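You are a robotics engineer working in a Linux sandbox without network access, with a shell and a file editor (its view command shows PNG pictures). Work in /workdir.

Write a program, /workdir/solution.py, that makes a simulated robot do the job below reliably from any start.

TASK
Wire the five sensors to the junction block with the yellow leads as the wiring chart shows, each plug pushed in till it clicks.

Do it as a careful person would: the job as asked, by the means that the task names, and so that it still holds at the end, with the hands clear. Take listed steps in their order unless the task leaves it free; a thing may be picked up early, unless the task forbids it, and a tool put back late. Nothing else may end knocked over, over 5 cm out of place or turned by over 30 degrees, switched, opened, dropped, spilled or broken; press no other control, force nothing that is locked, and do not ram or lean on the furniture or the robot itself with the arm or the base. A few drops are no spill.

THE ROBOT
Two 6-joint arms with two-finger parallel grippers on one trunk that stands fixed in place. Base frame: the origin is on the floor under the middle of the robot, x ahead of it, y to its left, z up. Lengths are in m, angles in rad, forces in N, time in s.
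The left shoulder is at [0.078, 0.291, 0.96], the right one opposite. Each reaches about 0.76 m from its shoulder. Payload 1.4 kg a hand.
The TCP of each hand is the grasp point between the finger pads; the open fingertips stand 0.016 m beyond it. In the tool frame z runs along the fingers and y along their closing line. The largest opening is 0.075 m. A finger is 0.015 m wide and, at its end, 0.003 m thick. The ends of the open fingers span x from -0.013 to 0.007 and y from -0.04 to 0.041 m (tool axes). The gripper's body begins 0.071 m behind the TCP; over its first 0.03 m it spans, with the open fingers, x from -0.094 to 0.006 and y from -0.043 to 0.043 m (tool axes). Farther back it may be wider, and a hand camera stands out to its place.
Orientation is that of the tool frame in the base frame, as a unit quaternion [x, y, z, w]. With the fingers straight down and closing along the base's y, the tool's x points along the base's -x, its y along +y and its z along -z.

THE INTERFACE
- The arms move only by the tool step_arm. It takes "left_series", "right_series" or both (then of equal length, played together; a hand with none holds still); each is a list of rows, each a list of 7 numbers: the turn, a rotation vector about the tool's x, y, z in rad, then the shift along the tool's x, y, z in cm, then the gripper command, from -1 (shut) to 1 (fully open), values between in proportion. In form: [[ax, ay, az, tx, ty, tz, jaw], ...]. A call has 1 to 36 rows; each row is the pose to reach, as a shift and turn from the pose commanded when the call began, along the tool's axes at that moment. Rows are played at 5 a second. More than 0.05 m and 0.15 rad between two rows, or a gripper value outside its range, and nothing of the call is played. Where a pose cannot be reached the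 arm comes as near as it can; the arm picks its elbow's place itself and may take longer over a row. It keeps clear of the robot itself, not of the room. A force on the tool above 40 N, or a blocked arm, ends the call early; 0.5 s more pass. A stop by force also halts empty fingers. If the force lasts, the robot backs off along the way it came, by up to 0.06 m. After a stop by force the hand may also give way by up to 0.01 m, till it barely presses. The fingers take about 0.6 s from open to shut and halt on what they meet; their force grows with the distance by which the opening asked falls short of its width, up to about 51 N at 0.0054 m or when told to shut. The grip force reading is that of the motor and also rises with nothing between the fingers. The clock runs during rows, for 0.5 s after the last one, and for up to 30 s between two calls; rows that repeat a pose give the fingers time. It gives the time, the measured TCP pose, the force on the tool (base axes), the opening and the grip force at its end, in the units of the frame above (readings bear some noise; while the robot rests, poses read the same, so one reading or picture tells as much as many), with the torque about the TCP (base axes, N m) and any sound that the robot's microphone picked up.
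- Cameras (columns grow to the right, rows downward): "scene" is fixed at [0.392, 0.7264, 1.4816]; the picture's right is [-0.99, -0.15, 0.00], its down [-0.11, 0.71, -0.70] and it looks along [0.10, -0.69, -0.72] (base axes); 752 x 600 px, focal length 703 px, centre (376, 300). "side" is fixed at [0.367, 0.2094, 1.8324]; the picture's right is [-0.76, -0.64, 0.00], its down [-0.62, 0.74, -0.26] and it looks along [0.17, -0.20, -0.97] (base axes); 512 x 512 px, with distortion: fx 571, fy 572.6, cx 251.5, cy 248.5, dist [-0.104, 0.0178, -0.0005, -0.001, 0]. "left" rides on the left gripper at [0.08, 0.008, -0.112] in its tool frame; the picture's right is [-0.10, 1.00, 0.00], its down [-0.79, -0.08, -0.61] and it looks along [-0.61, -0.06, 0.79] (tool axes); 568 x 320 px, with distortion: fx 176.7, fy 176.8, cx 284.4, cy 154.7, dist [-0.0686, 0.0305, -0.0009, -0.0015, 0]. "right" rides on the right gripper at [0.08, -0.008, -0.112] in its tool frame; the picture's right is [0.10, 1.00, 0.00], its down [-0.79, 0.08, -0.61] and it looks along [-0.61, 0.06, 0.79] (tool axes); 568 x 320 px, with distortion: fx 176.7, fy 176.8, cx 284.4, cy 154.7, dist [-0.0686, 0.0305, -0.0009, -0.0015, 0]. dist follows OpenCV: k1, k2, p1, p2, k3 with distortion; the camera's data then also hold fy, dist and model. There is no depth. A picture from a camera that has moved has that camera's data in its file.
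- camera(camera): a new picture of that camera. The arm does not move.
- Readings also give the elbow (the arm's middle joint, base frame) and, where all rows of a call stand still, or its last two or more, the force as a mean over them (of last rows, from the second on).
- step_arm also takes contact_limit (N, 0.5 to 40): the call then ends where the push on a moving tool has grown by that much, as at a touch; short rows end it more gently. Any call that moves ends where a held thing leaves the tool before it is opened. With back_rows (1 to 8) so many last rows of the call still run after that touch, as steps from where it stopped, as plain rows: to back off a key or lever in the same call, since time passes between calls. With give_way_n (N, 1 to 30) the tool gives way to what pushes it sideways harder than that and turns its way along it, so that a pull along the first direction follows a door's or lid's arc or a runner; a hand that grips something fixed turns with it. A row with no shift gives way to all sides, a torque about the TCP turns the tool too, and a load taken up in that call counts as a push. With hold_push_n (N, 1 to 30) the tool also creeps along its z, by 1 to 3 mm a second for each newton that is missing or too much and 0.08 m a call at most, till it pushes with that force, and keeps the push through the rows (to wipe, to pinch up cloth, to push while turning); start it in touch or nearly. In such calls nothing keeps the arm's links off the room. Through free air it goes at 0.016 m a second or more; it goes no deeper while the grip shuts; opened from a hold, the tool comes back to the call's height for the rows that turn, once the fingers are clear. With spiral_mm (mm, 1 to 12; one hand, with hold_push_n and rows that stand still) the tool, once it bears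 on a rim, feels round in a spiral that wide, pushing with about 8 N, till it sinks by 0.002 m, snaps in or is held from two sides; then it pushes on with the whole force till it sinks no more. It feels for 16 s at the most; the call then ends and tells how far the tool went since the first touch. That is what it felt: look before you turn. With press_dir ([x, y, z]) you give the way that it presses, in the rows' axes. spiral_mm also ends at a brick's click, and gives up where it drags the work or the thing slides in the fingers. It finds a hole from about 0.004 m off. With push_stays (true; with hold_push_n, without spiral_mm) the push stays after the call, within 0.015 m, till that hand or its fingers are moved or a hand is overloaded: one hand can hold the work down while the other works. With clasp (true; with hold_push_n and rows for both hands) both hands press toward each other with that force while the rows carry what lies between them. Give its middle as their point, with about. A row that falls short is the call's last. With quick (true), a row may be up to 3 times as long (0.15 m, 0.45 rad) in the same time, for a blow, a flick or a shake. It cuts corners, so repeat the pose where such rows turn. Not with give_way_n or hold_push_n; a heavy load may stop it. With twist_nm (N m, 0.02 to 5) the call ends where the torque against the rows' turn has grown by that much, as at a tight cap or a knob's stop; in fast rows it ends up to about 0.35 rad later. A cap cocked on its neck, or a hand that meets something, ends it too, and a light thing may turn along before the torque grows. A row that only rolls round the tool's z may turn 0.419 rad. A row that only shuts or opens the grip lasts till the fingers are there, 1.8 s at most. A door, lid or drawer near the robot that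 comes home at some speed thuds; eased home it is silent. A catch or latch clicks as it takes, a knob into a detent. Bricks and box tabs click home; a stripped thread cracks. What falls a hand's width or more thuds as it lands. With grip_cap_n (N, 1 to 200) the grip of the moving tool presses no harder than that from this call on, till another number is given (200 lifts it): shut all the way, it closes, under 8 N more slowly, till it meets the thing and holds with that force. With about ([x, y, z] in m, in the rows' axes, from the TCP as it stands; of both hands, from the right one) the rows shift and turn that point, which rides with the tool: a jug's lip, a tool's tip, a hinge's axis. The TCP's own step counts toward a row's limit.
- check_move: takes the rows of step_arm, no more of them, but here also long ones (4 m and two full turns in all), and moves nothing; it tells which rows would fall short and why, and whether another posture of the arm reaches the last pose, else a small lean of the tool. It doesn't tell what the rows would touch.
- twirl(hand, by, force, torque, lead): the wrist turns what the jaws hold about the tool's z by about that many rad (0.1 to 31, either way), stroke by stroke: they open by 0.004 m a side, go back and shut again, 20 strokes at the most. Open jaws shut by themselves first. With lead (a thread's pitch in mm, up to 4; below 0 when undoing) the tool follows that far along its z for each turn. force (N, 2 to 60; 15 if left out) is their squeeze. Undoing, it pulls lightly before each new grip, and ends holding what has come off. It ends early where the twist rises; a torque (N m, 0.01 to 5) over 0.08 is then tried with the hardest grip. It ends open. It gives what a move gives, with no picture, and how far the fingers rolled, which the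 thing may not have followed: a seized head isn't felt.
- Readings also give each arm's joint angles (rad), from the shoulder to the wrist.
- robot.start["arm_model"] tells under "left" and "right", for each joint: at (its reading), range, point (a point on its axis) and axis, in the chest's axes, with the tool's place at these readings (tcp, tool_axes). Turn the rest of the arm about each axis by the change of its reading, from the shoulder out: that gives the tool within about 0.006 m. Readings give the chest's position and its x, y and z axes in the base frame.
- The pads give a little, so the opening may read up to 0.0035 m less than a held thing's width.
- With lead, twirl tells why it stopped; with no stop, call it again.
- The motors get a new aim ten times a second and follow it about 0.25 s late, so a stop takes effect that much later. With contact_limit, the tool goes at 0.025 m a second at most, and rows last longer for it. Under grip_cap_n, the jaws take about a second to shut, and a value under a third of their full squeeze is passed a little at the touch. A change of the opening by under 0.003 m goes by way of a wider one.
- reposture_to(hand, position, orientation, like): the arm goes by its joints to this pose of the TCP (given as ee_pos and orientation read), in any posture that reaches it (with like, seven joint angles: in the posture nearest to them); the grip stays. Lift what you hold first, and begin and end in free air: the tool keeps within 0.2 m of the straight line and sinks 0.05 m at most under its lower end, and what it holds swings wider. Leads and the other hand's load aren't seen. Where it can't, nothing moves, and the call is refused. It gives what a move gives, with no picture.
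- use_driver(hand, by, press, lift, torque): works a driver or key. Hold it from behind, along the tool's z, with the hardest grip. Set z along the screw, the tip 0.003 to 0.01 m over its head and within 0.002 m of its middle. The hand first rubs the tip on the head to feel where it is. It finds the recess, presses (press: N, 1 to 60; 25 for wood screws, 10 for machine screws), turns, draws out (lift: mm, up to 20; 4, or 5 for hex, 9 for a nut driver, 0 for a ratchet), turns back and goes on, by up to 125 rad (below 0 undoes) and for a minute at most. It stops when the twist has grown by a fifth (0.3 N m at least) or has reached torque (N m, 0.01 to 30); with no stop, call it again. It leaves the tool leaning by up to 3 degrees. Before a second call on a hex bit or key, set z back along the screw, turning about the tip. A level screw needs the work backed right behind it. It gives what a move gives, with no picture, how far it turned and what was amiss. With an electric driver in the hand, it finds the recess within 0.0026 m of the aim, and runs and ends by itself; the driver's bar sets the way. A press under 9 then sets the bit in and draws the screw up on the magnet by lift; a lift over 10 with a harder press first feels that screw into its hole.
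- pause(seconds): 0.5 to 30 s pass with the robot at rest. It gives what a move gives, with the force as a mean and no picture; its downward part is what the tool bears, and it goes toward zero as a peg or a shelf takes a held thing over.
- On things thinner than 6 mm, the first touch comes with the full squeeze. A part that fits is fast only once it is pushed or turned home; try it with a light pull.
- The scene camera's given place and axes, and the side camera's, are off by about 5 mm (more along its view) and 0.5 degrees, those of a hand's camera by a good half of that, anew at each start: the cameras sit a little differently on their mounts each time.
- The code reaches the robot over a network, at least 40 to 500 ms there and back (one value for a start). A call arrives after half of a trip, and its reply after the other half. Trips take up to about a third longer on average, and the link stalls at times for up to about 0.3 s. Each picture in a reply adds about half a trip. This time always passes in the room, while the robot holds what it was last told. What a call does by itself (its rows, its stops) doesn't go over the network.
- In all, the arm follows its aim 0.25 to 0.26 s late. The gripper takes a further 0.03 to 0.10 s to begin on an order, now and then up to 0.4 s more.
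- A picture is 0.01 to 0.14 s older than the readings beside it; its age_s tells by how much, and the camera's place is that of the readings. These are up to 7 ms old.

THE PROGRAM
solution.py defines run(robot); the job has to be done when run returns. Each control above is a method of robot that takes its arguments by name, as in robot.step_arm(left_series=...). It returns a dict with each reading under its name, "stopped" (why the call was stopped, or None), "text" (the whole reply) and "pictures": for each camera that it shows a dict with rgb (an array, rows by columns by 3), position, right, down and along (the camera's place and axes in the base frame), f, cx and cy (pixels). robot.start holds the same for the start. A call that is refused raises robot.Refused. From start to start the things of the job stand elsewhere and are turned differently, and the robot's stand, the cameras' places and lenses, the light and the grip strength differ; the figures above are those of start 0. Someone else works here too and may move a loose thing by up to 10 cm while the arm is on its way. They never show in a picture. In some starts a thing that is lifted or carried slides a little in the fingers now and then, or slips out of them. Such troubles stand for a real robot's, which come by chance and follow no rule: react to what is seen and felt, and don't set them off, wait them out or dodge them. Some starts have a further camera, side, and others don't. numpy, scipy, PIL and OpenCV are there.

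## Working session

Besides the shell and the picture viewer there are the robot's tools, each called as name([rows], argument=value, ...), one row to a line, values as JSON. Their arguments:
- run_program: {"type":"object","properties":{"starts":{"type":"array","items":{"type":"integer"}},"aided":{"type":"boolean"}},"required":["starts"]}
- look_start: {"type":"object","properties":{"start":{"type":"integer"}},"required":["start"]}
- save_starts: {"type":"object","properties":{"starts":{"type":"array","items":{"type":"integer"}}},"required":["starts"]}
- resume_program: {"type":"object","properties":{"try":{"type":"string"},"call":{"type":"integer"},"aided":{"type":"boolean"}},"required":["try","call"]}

Start 0 reads:
clock: 0.0
left_ee_pos: [0.2977, 0.1562, 0.969]
left_orientation: [0.002, 1.0, 0.002, 0.008]
left_contact_force: [0.4, 0.0, -0.1]
left_ft_torque: [-0.03, -0.04, 0.04]
left_opening: 0.0749
left_gripper_force: 0.2
left_joint angles: [0.476, 0.157, 0.0, 1.696, 1.276, 1.58, 0.473]
left_elbow: [0.1151, 0.272, 1.2209]
right_ee_pos: [0.262, -0.4678, 1.0146]
right_orientation: [0.002, 1.0, -0.006, -0.002]
right_contact_force: [-0.3, 0.0, -0.3]
right_ft_torque: [-0.02, 0.0, -0.03]
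right_opening: 0.0749
right_gripper_force: 0.1
right_joint angles: [-0.592, 0.101, 0.0, 1.581, 1.456, 1.583, -0.588]
right_elbow: [0.0989, -0.3259, 1.2231]
chest position: [0.0, -0.0001, 0.9599]
chest axes: [[1.0, -0.0004, 0.0], [0.0004, 1.0, 0.0], [0.0, 0.0, 1.0]]
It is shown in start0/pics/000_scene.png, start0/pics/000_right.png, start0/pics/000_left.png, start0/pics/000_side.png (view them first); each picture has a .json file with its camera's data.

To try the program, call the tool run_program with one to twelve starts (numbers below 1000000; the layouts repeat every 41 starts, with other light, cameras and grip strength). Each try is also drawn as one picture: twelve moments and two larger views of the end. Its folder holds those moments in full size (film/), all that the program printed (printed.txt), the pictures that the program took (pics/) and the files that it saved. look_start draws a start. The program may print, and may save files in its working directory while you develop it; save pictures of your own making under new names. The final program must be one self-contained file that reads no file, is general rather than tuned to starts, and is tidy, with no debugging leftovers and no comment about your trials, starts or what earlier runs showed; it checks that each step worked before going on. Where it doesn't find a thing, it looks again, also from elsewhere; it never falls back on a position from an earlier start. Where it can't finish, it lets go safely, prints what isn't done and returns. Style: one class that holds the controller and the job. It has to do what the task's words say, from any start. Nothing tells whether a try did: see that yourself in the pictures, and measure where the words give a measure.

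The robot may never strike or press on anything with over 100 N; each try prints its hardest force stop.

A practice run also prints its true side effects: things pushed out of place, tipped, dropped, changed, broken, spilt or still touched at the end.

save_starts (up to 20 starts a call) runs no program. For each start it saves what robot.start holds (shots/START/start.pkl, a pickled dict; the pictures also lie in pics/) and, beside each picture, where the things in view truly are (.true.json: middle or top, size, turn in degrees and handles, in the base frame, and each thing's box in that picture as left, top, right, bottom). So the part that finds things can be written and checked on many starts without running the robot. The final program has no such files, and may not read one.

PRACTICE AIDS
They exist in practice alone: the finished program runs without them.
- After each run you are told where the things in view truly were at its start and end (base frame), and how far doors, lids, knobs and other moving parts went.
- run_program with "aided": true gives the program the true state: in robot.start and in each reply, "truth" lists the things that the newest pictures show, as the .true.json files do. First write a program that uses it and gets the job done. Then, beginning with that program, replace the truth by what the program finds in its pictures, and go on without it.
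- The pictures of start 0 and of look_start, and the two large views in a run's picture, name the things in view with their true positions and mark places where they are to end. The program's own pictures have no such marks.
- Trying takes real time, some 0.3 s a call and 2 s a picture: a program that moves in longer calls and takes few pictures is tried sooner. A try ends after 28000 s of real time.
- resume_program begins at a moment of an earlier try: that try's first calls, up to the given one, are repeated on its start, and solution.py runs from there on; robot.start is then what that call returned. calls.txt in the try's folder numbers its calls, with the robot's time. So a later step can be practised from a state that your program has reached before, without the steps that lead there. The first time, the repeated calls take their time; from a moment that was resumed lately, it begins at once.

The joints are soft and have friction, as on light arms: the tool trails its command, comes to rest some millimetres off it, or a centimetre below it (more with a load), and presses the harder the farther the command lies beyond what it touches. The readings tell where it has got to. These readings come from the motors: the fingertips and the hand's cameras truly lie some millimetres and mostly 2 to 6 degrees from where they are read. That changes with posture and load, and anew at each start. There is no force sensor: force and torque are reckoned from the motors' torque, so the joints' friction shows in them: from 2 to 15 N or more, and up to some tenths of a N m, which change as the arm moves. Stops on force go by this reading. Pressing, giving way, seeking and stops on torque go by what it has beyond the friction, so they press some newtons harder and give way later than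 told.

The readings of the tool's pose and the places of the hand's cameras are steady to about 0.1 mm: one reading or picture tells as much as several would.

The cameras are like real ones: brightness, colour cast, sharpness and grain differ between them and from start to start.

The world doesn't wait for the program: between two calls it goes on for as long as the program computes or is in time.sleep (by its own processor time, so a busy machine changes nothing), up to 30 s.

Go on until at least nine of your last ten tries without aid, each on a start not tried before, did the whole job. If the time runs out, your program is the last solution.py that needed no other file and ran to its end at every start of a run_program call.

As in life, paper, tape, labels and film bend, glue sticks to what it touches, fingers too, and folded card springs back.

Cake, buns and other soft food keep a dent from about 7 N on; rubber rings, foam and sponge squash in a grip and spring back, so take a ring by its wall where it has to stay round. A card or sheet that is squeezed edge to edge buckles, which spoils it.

```bash
cd /workdir && ls -laR . | head -50 && nproc && free -g && python3 -c "import cv2, numpy, scipy; print(cv2.__version__, numpy.__version__, scipy.__version__)"; for f in start0/pics/*.json; do echo $f; cat $f; echo; done
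```

```text
.:
total 16
drwxr-xr-x  4 agent agent 4096 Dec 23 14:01 .
drwxr-xr-x 22 root  root  4096 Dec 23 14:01 ..
drwxr-xr-x  2 agent agent 4096 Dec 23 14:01 pics
drwxr-xr-x  3 agent agent 4096 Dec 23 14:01 start0

./pics:
total 8
drwxr-xr-x 2 agent agent 4096 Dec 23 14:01 .
drwxr-xr-x 4 agent agent 4096 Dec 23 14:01 ..

./start0:
total 12
drwxr-xr-x 3 agent agent 4096 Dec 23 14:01 .
drwxr-xr-x 4 agent agent 4096 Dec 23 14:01 ..
drwxr-xr-x 2 agent agent 4096 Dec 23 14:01 pics

./start0/pics:
total 1576
drwxr-xr-x 2 agent agent   4096 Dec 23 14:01 .
drwxr-xr-x 3 agent agent   4096 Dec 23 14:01 ..
-rw-r--r-- 1 agent agent    278 Jan  1  1970 000_left.json
-rw-r--r-- 1 agent agent 285067 Jan  1  1970 000_left.png
-rw-r--r-- 1 agent agent    278 Jan  1  1970 000_right.json
-rw-r--r-- 1 agent agent 242181 Jan  1  1970 000_right.png
-rw-r--r-- 1 agent agent    196 Jan  1  1970 000_scene.json
-rw-r--r-- 1 agent agent 623330 Jan  1  1970 000_scene.png
-rw-r--r-- 1 agent agent    275 Jan  1  1970 000_side.json
-rw-r--r-- 1 agent agent 429773 Jan  1  1970 000_side.png
2
               total        used        free      shared  buff/cache   available
Mem:               3           0           3           0           0           3
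Swap:              0           0           0
4.12.0 2.3.5 1.16.1
start0/pics/000_left.json
{"position": [0.2165, 0.1622, 1.079], "right": [0.1009, 0.9949, 0.0031], "down": [0.7774, -0.0808, 0.6238], "along": [0.6209, -0.0606, -0.7816], "f": 176.7, "cx": 284.4, "cy": 154.7, "fy": 176.8, "dist": [-0.0686, 0.0305, -0.0009, -0.0015, 0], "model": "radial", "age_s": 0.023}
start0/pics/000_right.json
{"position": [0.1829, -0.4737, 1.1282], "right": [-0.0934, 0.9956, -0.0123], "down": [0.7899, 0.0816, 0.6078], "along": [0.6061, 0.047, -0.794], "f": 176.7, "cx": 284.4, "cy": 154.7, "fy": 176.8, "dist": [-0.0686, 0.0305, -0.0009, -0.0015, 0], "model": "radial", "age_s": 0.043}
start0/pics/000_scene.json
{"position": [0.392, 0.7264, 1.4816], "right": [-0.989, -0.148, 0.0], "down": [-0.1059, 0.7079, -0.6983], "along": [0.1034, -0.6906, -0.7158], "f": 703.4, "cx": 376.0, "cy": 300.0, "age_s": 0.045}
start0/pics/000_side.json
{"position": [0.367, 0.2094, 1.8324], "right": [-0.7646, -0.6445, 0.0], "down": [-0.6222, 0.7381, -0.2607], "along": [0.168, -0.1993, -0.9654], "f": 571.0, "cx": 251.5, "cy": 248.5, "fy": 572.6, "dist": [-0.104, 0.0178, -0.0005, -0.001, 0], "model": "radial", "age_s": 0.105}
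```

View /workdir/start0/pics/000_scene.png

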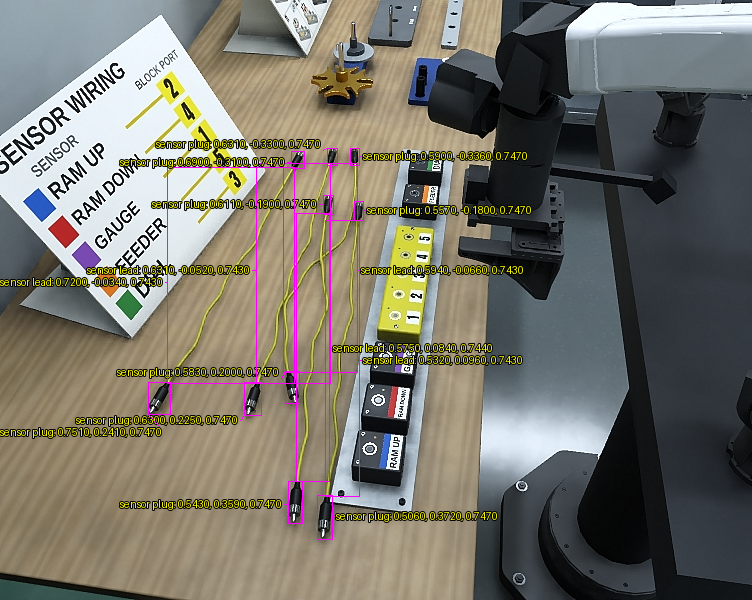

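View /workdir/start0/pics/000_side.png

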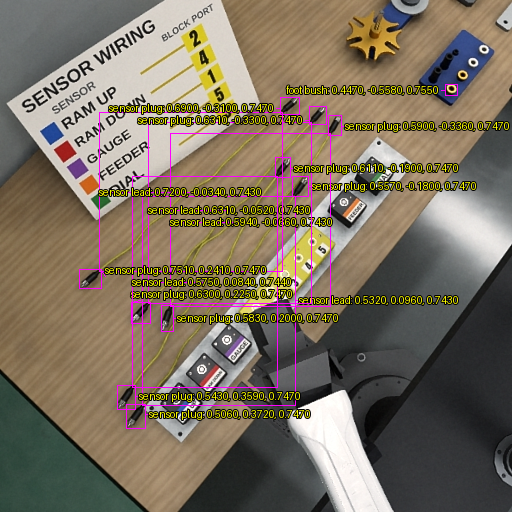

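View /workdir/start0/pics/000_left.png

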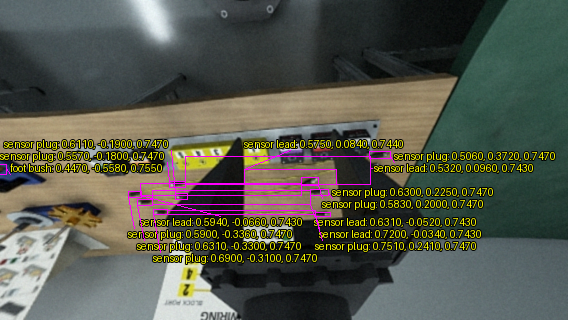

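View /workdir/start0/pics/000_right.png

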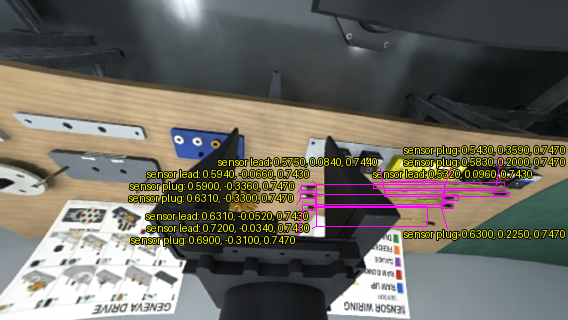

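save_starts(starts=[0,1,2,3,4,5,6,7,8,9,10,11,12,13,14,15,16,17,18,19])

```text
shots/0: start.pkl, pics/000_scene.true.json, pics/000_right.true.json, pics/000_left.true.json, pics/000_side.true.json
shots/1: start.pkl, pics/000_scene.true.json, pics/000_right.true.json, pics/000_left.true.json, pics/000_side.true.json
shots/2: start.pkl, pics/000_scene.true.json, pics/000_right.true.json, pics/000_left.true.json, pics/000_side.true.json
shots/3: start.pkl, pics/000_scene.true.json, pics/000_right.true.json, pics/000_left.true.json, pics/000_side.true.json
shots/4: start.pkl, pics/000_scene.true.json, pics/000_right.true.json, pics/000_left.true.json, pics/000_side.true.json
shots/5: start.pkl, pics/000_scene.true.json, pics/000_right.true.json, pics/000_left.true.json, pics/000_side.true.json
shots/6: start.pkl, pics/000_scene.true.json, pics/000_right.true.json, pics/000_left.true.json, pics/000_side.true.json
shots/7: start.pkl, pics/000_scene.true.json, pics/000_right.true.json, pics/000_left.true.json, pics/000_side.true.json
shots/8: start.pkl, pics/000_scene.true.json, pics/000_right.true.json, pics/000_left.true.json, pics/000_side.true.json
shots/9: start.pkl, pics/000_scene.true.json, pics/000_right.true.json, pics/000_left.true.json, pics/000_side.true.json
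shots/10: start.pkl, pics/000_scene.true.json, pics/000_right.true.json, pics/000_left.true.json, pics/000_side.true.json
shots/11: start.pkl, pics/000_scene.true.json, pics/000_right.true.json, pics/000_left.true.json, pics/000_side.true.json
shots/12: start.pkl, pics/000_scene.true.json, pics/000_right.true.json, pics/000_left.true.json, pics/000_side.true.json
shots/13: start.pkl, pics/000_scene.true.json, pics/000_right.true.json, pics/000_left.true.json, pics/000_side.true.json
shots/14: start.pkl, pics/000_scene.true.json, pics/000_right.true.json, pics/000_left.true.json, pics/000_side.true.json
shots/15: start.pkl, pics/000_scene.true.json, pics/000_right.true.json, pics/000_left.true.json, pics/000_side.true.json
shots/16: start.pkl, pics/000_scene.true.json, pics/000_right.true.json, pics/000_left.true.json, pics/000_side.true.json
shots/17: start.pkl, pics/000_scene.true.json, pics/000_right.true.json, pics/000_left.true.json, pics/000_side.true.json
shots/18: start.pkl, pics/000_scene.true.json, pics/000_right.true.json, pics/000_left.true.json, pics/000_side.true.json
shots/19: start.pkl, pics/000_scene.true.json, pics/000_right.true.json, pics/000_left.true.json, pics/000_side.true.json
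```

```bash
cd /workdir && ls -R shots/0 && cat shots/0/pics/000_scene.true.json && python3 -c "
import pickle
d=pickle.load(open('shots/0/start.pkl','rb'))
for k,v in d.items():
    if k=='pictures':
        for c,p in v.items():
            print(c,{a:(b if a!='rgb' else b.shape) for a,b in p.items()})
    else: print(k,':',v)
"
```

```text
shots/0:
pics
start.pkl

shots/0/pics:
000_left.json
000_left.png
000_left.true.json
000_right.json
000_right.png
000_right.true.json
000_scene.json
000_scene.png
000_scene.true.json
000_side.json
000_side.png
000_side.true.json
{"time_s": 0.0, "things": [{"name": "sensor lead", "centre": [0.532, 0.096, 0.743], "corners": [[0.555, -0.154, 0.747], [0.555, -0.154, 0.747], [0.508, 0.346, 0.747], [0.508, 0.346, 0.747]], "top_z": 0.747, "box": [325, 220, 359, 496]}, {"name": "sensor plug", "centre": [0.506, 0.372, 0.747], "size": [0.013, 0.013, 0.045], "yaw": -171.0, "tilt": 90, "foot_top_z": [0.74, 0.753], "box": [317, 495, 332, 539]}, {"name": "sensor plug", "centre": [0.557, -0.18, 0.747], "size": [0.013, 0.013, 0.045], "yaw": 17.0, "tilt": 90, "foot_top_z": [0.74, 0.753], "box": [354, 201, 363, 220]}, {"name": "sensor lead", "centre": [0.594, -0.066, 0.743], "corners": [[0.585, -0.31, 0.747], [0.593, 0.175, 0.747], [0.593, 0.175, 0.747], [0.585, -0.31, 0.747]], "top_z": 0.747, "box": [283, 163, 357, 372]}, {"name": "sensor plug", "centre": [0.583, 0.2, 0.747], "size": [0.013, 0.013, 0.045], "yaw": 19.0, "tilt": 90, "foot_top_z": [0.74, 0.753], "box": [285, 371, 299, 403]}, {"name": "sensor plug", "centre": [0.59, -0.336, 0.747], "size": [0.013, 0.013, 0.045], "yaw": 11.0, "tilt": 90, "foot_top_z": [0.74, 0.753], "box": [350, 148, 359, 165]}, {"name": "sensor lead", "centre": [0.631, -0.052, 0.743], "corners": [[0.631, -0.303, 0.747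], [0.631, -0.303, 0.747], [0.63, 0.199, 0.747], [0.63, 0.199, 0.747]], "top_z": 0.747, "box": [256, 163, 330, 383]}, {"name": "sensor plug", "centre": [0.63, 0.225, 0.747], "size": [0.013, 0.013, 0.045], "yaw": 6.0, "tilt": 90, "foot_top_z": [0.74, 0.753], "box": [244, 382, 261, 415]}, {"name": "sensor plug", "centre": [0.631, -0.33, 0.747], "size": [0.013, 0.013, 0.045], "yaw": 4.0, "tilt": 90, "foot_top_z": [0.74, 0.753], "box": [327, 148, 337, 165]}, {"name": "sensor lead", "centre": [0.575, 0.084, 0.744], "corners": [[0.609, -0.164, 0.747], [0.609, -0.164, 0.747], [0.546, 0.333, 0.747], [0.546, 0.333, 0.747]], "top_z": 0.747, "box": [296, 213, 329, 481]}, {"name": "sensor plug", "centre": [0.543, 0.359, 0.747], "size": [0.013, 0.013, 0.045], "yaw": 1.0, "tilt": 90, "foot_top_z": [0.74, 0.753], "box": [288, 481, 302, 523]}, {"name": "sensor plug", "centre": [0.611, -0.19, 0.747], "size": [0.013, 0.013, 0.045], "yaw": -87.0, "tilt": 90, "foot_top_z": [0.74, 0.753], "box": [323, 195, 333, 214]}, {"name": "sensor lead", "centre": [0.72, -0.034, 0.743], "corners": [[0.693, -0.284, 0.747], [0.748, 0.215, 0.747], [0.748, 0.215, 0.747], [0.693, -0.284, 0.747]], "top_z": 0.747, "box": [167, 167, 294, 383]}, {"name": "sensor plug", "centre": [0.751, 0.241, 0.747], "size": [0.013, 0.013, 0.045], "yaw": -5.0, "tilt": 90, "foot_top_z": [0.74, 0.753], "box": [148, 382, 170, 414]}, {"name": "sensor plug", "centre": [0.69, -0.31, 0.747], "size": [0.013, 0.013, 0.045], "yaw": -6.0, "tilt": 90, "foot_top_z": [0.74, 0.753], "box": [291, 151, 304, 168]}, {"name": "foot bush", "centre": [0.447, -0.558, 0.755], "size": [0.022, 0.022, 0.02], "yaw": 180.0, "tilt": 0, "foot_top_z": [0.745, 0.765]}]}stopped : None
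text : clock: 0.0
left_ee_pos: [0.2977, 0.1562, 0.969]
left_orientation: [0.002, 1.0, 0.002, 0.008]
left_contact_force: [0.4, 0.0, -0.1]
left_ft_torque: [-0.03, -0.04, 0.04]
left_opening: 0.0749
left_gripper_force: 0.2
left_joint angles: [0.476, 0.157, 0.0, 1.696, 1.276, 1.58, 0.473]
left_elbow: [0.1151, 0.272, 1.2209]
right_ee_pos: [0.262, -0.4678, 1.0146]
right_orientation: [0.002, 1.0, -0.006, -0.002]
right_contact_force: [-0.3, 0.0, -0.3]
right_ft_torque: [-0.02, 0.0, -0.03]
right_opening: 0.0749
right_gripper_force: 0.1
right_joint angles: [-0.592, 0.101, 0.0, 1.581, 1.456, 1.583, -0.588]
right_elbow: [0.0989, -0.3259, 1.2231]
chest position: [0.0, -0.0001, 0.9599]
chest axes: [[1.0, -0.0004, 0.0], [0.0004, 1.0, 0.0], [0.0, 0.0, 1.0]]
clock : 0.0
left_ee_pos : [0.2977, 0.1562, 0.969]
left_orientation : [0.002, 1.0, 0.002, 0.008]
left_contact_force : [0.4, 0.0, -0.1]
left_ft_torque : [-0.03, -0.04, 0.04]
left_opening : 0.0749
left_gripper_force : 0.2
left_joint angles : [0.476, 0.157, 0.0, 1.696, 1.276, 1.58, 0.473]
left_elbow : [0.1151, 0.272, 1.2209]
right_ee_pos : [0.262, -0.4678, 1.0146]
right_orientation : [0.002, 1.0, -0.006, -0.002]
right_contact_force : [-0.3, 0.0, -0.3]
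right_ft_torque : [-0.02, 0.0, -0.03]
right_opening : 0.0749
right_gripper_force : 0.1
right_joint angles : [-0.592, 0.101, 0.0, 1.581, 1.456, 1.583, -0.588]
right_elbow : [0.0989, -0.3259, 1.2231]
chest position : [0.0, -0.0001, 0.9599]
chest axes : [[1.0, -0.0004, 0.0], [0.0004, 1.0, 0.0], [0.0, 0.0, 1.0]]
scene {'position': array([0.392 , 0.7264, 1.4816]), 'right': array([-0.989, -0.148,  0.   ]), 'down': array([-0.1059,  0.7079, -0.6983]), 'along': array([ 0.1034, -0.6906, -0.7158]), 'f': 703.4, 'cx': 376.0, 'cy': 300.0, 'age_s': 0.045, 'rgb': (600, 752, 3)}
right {'position': array([ 0.1829, -0.4737,  1.1282]), 'right': array([-0.0934,  0.9956, -0.0123]), 'down': array([0.7899, 0.0816, 0.6078]), 'along': array([ 0.6061,  0.047 , -0.794 ]), 'f': 176.7, 'cx': 284.4, 'cy': 154.7, 'fy': 176.8, 'dist': array([-0.0686,  0.0305, -0.0009, -0.0015,  0.    ]), 'model': 'radial', 'age_s': 0.043, 'rgb': (320, 568, 3)}
left {'position': array([0.2165, 0.1622, 1.079 ]), 'right': array([0.1009, 0.9949, 0.0031]), 'down': array([ 0.7774, -0.0808,  0.6238]), 'along': array([ 0.6209, -0.0606, -0.7816]), 'f': 176.7, 'cx': 284.4, 'cy': 154.7, 'fy': 176.8, 'dist': array([-0.0686,  0.0305, -0.0009, -0.0015,  0.    ]), 'model': 'radial', 'age_s': 0.023, 'rgb': (320, 568, 3)}
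side {'position': array([0.367 , 0.2094, 1.8324]), 'right': array([-0.7646, -0.6445,  0.    ]), 'down': array([-0.6222,  0.7381, -0.2607]), 'along': array([ 0.168 , -0.1993, -0.9654]), 'f': 571.0, 'cx': 251.5, 'cy': 248.5, 'fy': 572.6, 'dist': array([-0.104 ,  0.0178, -0.0005, -0.001 ,  0.    ]), 'model': 'radial', 'age_s': 0.105, 'rgb': (512, 512, 3)}
arm_model : {'left': {'at': [0.47735, 0.15743, 0.0, 1.69663, 1.27514, 1.58022, 0.47386], 'range': [[-2.58309, 3.01942], [-1.53589, 2.05949], [0.0, 0.0], [0.03491, 3.05433], [-1.53589, 1.53589], [0.03491, 3.10669], [-2.05949, 2.05949]], 'point': [[0.06, 0.3, -0.0409], [0.0778, 0.2908, 0.0], [0.0778, 0.2908, 0.0], [0.1145, 0.2718, 0.2607], [0.3384, 0.156, 0.2499], [0.3743, 0.1375, 0.1764], [0.3397, 0.1557, 0.1406]], 'axis': [[0.0, 0.0, -1.0], [0.4594, 0.8882, 0.0], [0.0, 0.0, 0.0], [0.4594, 0.8882, 0.0], [0.4594, 0.8882, 0.0], [0.8882, -0.4593, 0.0125], [-0.0154, -0.0027, 0.9999]], 'slides': [False, False, False, False, False, False, False], 'tcp': [0.2978, 0.1562, 0.0089], 'tool_axes': [[-0.9999, 0.0034, -0.0154], [0.0034, 1.0, 0.0028], [0.0154, 0.0027, -0.9999]]}, 'right': {'at': [-0.59167, 0.10193, 0.0, 1.58144, 1.45473, 1.58301, -0.58783], 'range': [[-2.58309, 3.01942], [-1.53589, 2.05949], [0.0, 0.0], [0.03491, 3.05433], [-1.53589, 1.53589], [0.03491, 3.10669], [-2.05949, 2.05949]], 'point': [[0.06, -0.3, -0.0409], [0.0766, -0.3111, 0.0], [0.0766, -0.3111, 0.0], [0.0989, -0.3261, 0.2626], [0.3066, -0.4657, 0.2947], [0.3395, -0.4879, 0.2209], [0.3066, -0.4663, 0.1854]], 'axis': [[0.0, 0.0, 1.0], [0.5578, 0.83, 0.0], [0.0, 0.0, 0.0], [0.5578, 0.83, 0.0], [0.5578, 0.83, 0.0], [-0.83, 0.5578, -0.0034], [-0.004, -0.0121, -0.9999]], 'slides': [False, False, False, False, False, False, False], 'tcp': [0.2621, -0.4677, 0.0546],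 'tool_axes': [[-1.0, 0.004, 0.0039], [0.004, 0.9999, -0.0121], [-0.004, -0.0121, -0.9999]]}}
```

View /workdir/shots/0/pics/000_scene.png

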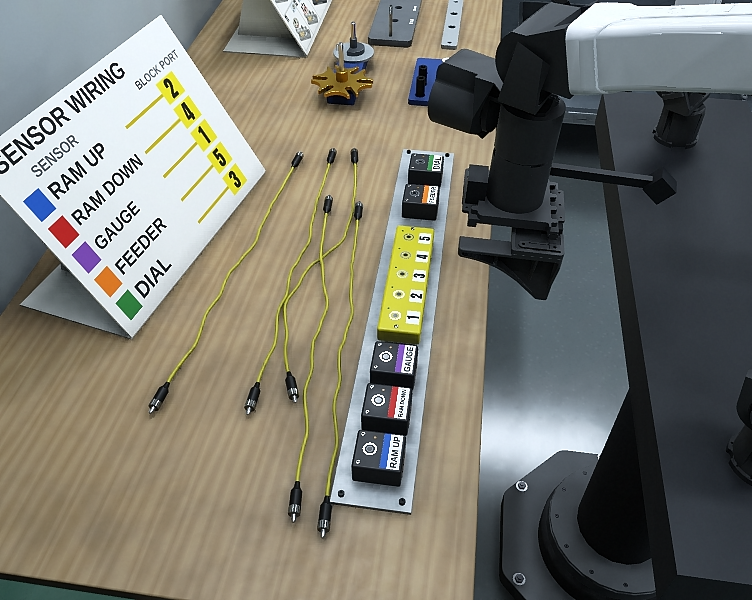

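```bash
cd /workdir && mkdir -p tmp && python3 -c "
import cv2,numpy as np,pickle,os
for g in range(0,20,4):
    ims=[cv2.imread(f'shots/{i}/pics/000_scene.png') for i in range(g,g+4)]
    print([im.shape for im in ims])
    ims=[cv2.resize(im,(752,600)) for im in ims]
    cv2.imwrite(f'tmp/sc{g}.png',np.vstack([np.hstack(ims[:2]),np.hstack(ims[2:])]))
for i in range(20):
    d=pickle.load(open(f'shots/{i}/start.pkl','rb'))
    p=d['pictures']
    print(i,list(p),p['scene']['position'],p['scene']['along'],p['scene']['f'],p['left']['f'],p['left']['rgb'].shape,d['left_ee_pos'],d['right_ee_pos'],d['chest position'], p['side']['position'] if 'side' in p else None)
"
```

```text
[(600, 752, 3), (600, 752, 3), (600, 752, 3), (600, 752, 3)]
[(600, 752, 3), (600, 752, 3), (600, 752, 3), (600, 752, 3)]
[(600, 752, 3), (600, 752, 3), (600, 752, 3), (600, 752, 3)]
[(600, 752, 3), (600, 752, 3), (600, 752, 3), (600, 752, 3)]
[(600, 752, 3), (600, 752, 3), (600, 752, 3), (600, 752, 3)]
0 ['scene', 'right', 'left', 'side'] [0.392  0.7264 1.4816] [ 0.1034 -0.6906 -0.7158] 703.4 176.7 (320, 568, 3) [0.2977, 0.1562, 0.969] [0.262, -0.4678, 1.0146] [0.0, -0.0001, 0.9599] [0.367  0.2094 1.8324]
1 ['scene', 'right', 'left', 'side'] [ 0.6813 -0.4701  1.6566] [-0.2512  0.5129 -0.8209] 706.6 176.7 (320, 568, 3) [0.3525, 0.3065, 0.9688] [0.2989, -0.3941, 0.967] [-0.0002, -0.0001, 0.96] [ 0.1615 -0.0903  1.8641]
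2 ['scene', 'right', 'left', 'side'] [ 0.8505 -0.5233  1.4951] [-0.3269  0.5739 -0.7508] 658.8 176.7 (320, 568, 3) [0.2485, 0.4781, 0.9968] [0.313, -0.1128, 0.9701] [0.0001, 0.0, 0.9599] [0.3281 0.2485 1.8083]
3 ['scene', 'right', 'left', 'side'] [0.4481 0.6139 1.693 ] [-0.0919 -0.4678 -0.879 ] 796.2 176.7 (320, 568, 3) [0.2463, 0.4796, 1.0282] [0.3206, -0.0915, 0.9697] [0.0, -0.0001, 0.9601] [0.0739 0.0033 1.8351]
4 ['scene', 'right', 'left', 'side'] [ 0.1068 -0.434   1.7234] [ 0.2707  0.4272 -0.8627] 588.1 176.7 (320, 568, 3) [0.3699, 0.2163, 0.9698] [0.2827, -0.4264, 0.9672] [-0.0001, 0.0, 0.9601] [ 7.4710e-01 -1.2000e-03  1.8518e+00]
5 ['scene', 'right', 'left', 'side'] [0.7032 0.7174 1.5862] [-0.2249 -0.5172 -0.8258] 666.9 176.7 (320, 568, 3) [0.2142, 0.5074, 0.9681] [0.2969, -0.4087, 0.9673] [0.0001, -0.0002, 0.96] [0.2475 0.0341 1.8781]
6 ['scene', 'right', 'left', 'side'] [ 0.3217 -0.6529  1.6311] [ 0.1663  0.5661 -0.8074] 814.0 176.7 (320, 568, 3) [0.2648, 0.4624, 0.9665] [0.2599, -0.4657, 1.0239] [-0.0002, -0.0001, 0.96] [0.297  0.3144 1.8287]
7 ['scene', 'right', 'left', 'side'] [ 0.6209 -0.6195  1.497 ] [-0.2316  0.6667 -0.7084] 711.8 176.7 (320, 568, 3) [0.2245, 0.5032, 0.9688] [0.2922, -0.4217, 1.0183] [-0.0, -0.0001, 0.96] [ 4.0000e-04 -5.9000e-02  1.7733e+00]
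8 ['scene', 'right', 'left', 'side'] [0.5547 0.533  1.6562] [-0.1625 -0.4701 -0.8675] 666.4 176.7 (320, 568, 3) [0.2824, 0.437, 0.9675] [0.2407, -0.4874, 0.9882] [-0.0, 0.0001, 0.96] [ 1.5000e-03 -1.2360e-01  1.7963e+00]
9 ['scene', 'right', 'left', 'side'] [0.2259 0.7045 1.5189] [ 0.1353 -0.6247 -0.7691] 730.8 176.7 (320, 568, 3) [0.2826, 0.1823, 1.0184] [0.2769, -0.44, 0.9669] [-0.0001, -0.0, 0.9601] [ 0.026  -0.2532  1.7795]
10 ['scene', 'right', 'left', 'side'] [ 0.3847 -0.8145  1.4307] [ 0.1675  0.7819 -0.6004] 824.2 176.7 (320, 568, 3) [0.2505, 0.4781, 0.9668] [0.2735, -0.4482, 1.0213] [0.0001, 0.0002, 0.9599] [0.3756 0.0708 1.8917]
11 ['scene', 'right', 'left', 'side'] [ 0.2014 -0.4868  1.6883] [ 0.136   0.5375 -0.8323] 824.2 176.7 (320, 568, 3) [0.2004, 0.516, 1.0015] [0.2993, -0.3939, 0.9666] [-0.0, -0.0001, 0.9601] [0.3864 0.1477 1.8764]
12 ['scene', 'right', 'left', 'side'] [0.5426 1.0857 2.2969] [-0.1231 -0.5016 -0.8563] 824.2 176.7 (320, 568, 3) [0.3165, 0.2402, 1.0303] [0.2732, 0.001, 0.9705] [-0.0002, 0.0001, 0.9598] [-0.0751  0.9556  1.1807]
13 ['scene', 'right', 'left', 'side'] [ 0.1387 -1.0442  1.6326] [ 0.2725  0.7216 -0.6364] 824.2 176.7 (320, 568, 3) [0.2786, 0.4429, 0.968] [0.3067, -0.1415, 1.0284] [-0.0001, -0.0001, 0.9601] [0.5531 0.2648 1.8296]
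14 ['scene', 'right', 'left', 'side'] [0.785  0.7534 1.4152] [-0.2941 -0.7083 -0.6418] 696.7 176.7 (320, 568, 3) [0.2485, 0.4754, 0.9688] [0.2747, -0.4481, 1.0122] [-0.0002, -0.0, 0.96] [ 0.1548 -0.1437  2.1798]
15 ['scene', 'right', 'left', 'side'] [ 0.384  -0.7598  1.4788] [ 0.0913  0.6818 -0.7258] 732.1 176.7 (320, 568, 3) [0.2979, 0.155, 0.9689] [0.3109, -0.1225, 1.0019] [0.0, 0.0, 0.9601] [ 0.705  -0.0091  1.8241]
16 ['scene', 'right', 'left', 'side'] [0.2172 0.5731 1.6885] [ 0.1751 -0.4483 -0.8766] 782.8 176.7 (320, 568, 3) [0.2242, 0.4944, 0.9722] [0.2863, -0.4233, 1.0012] [0.0002, -0.0, 0.9599] [ 0.1941 -0.0972  1.8378]
17 ['scene', 'right', 'left', 'side'] [ 0.5434 -0.5976  1.5354] [-0.126   0.599  -0.7907] 731.7 176.7 (320, 568, 3) [0.3391, 0.2062, 0.9691] [0.2709, -0.0481, 0.9691] [-0.0001, 0.0, 0.96] [0.2444 1.0019 1.1358]
18 ['scene', 'right', 'left', 'side'] [ 0.4343 -0.7866  1.4582] [-0.0422  0.7063 -0.7066] 685.0 176.7 (320, 568, 3) [0.3175, 0.1003, 0.9703] [0.2413, -0.4838, 0.9675] [-0.0, 0.0001, 0.96] [ 0.0612 -0.3197  2.1025]
19 ['scene', 'right', 'left', 'side'] [0.7095 0.4447 1.6776] [-0.2821 -0.3825 -0.8799] 581.9 176.7 (320, 568, 3) [0.3033, 0.1404, 0.9697] [0.3455, -0.1961, 0.9696] [0.0, -0.0001, 0.96] [0.153  0.0999 1.8295]
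```

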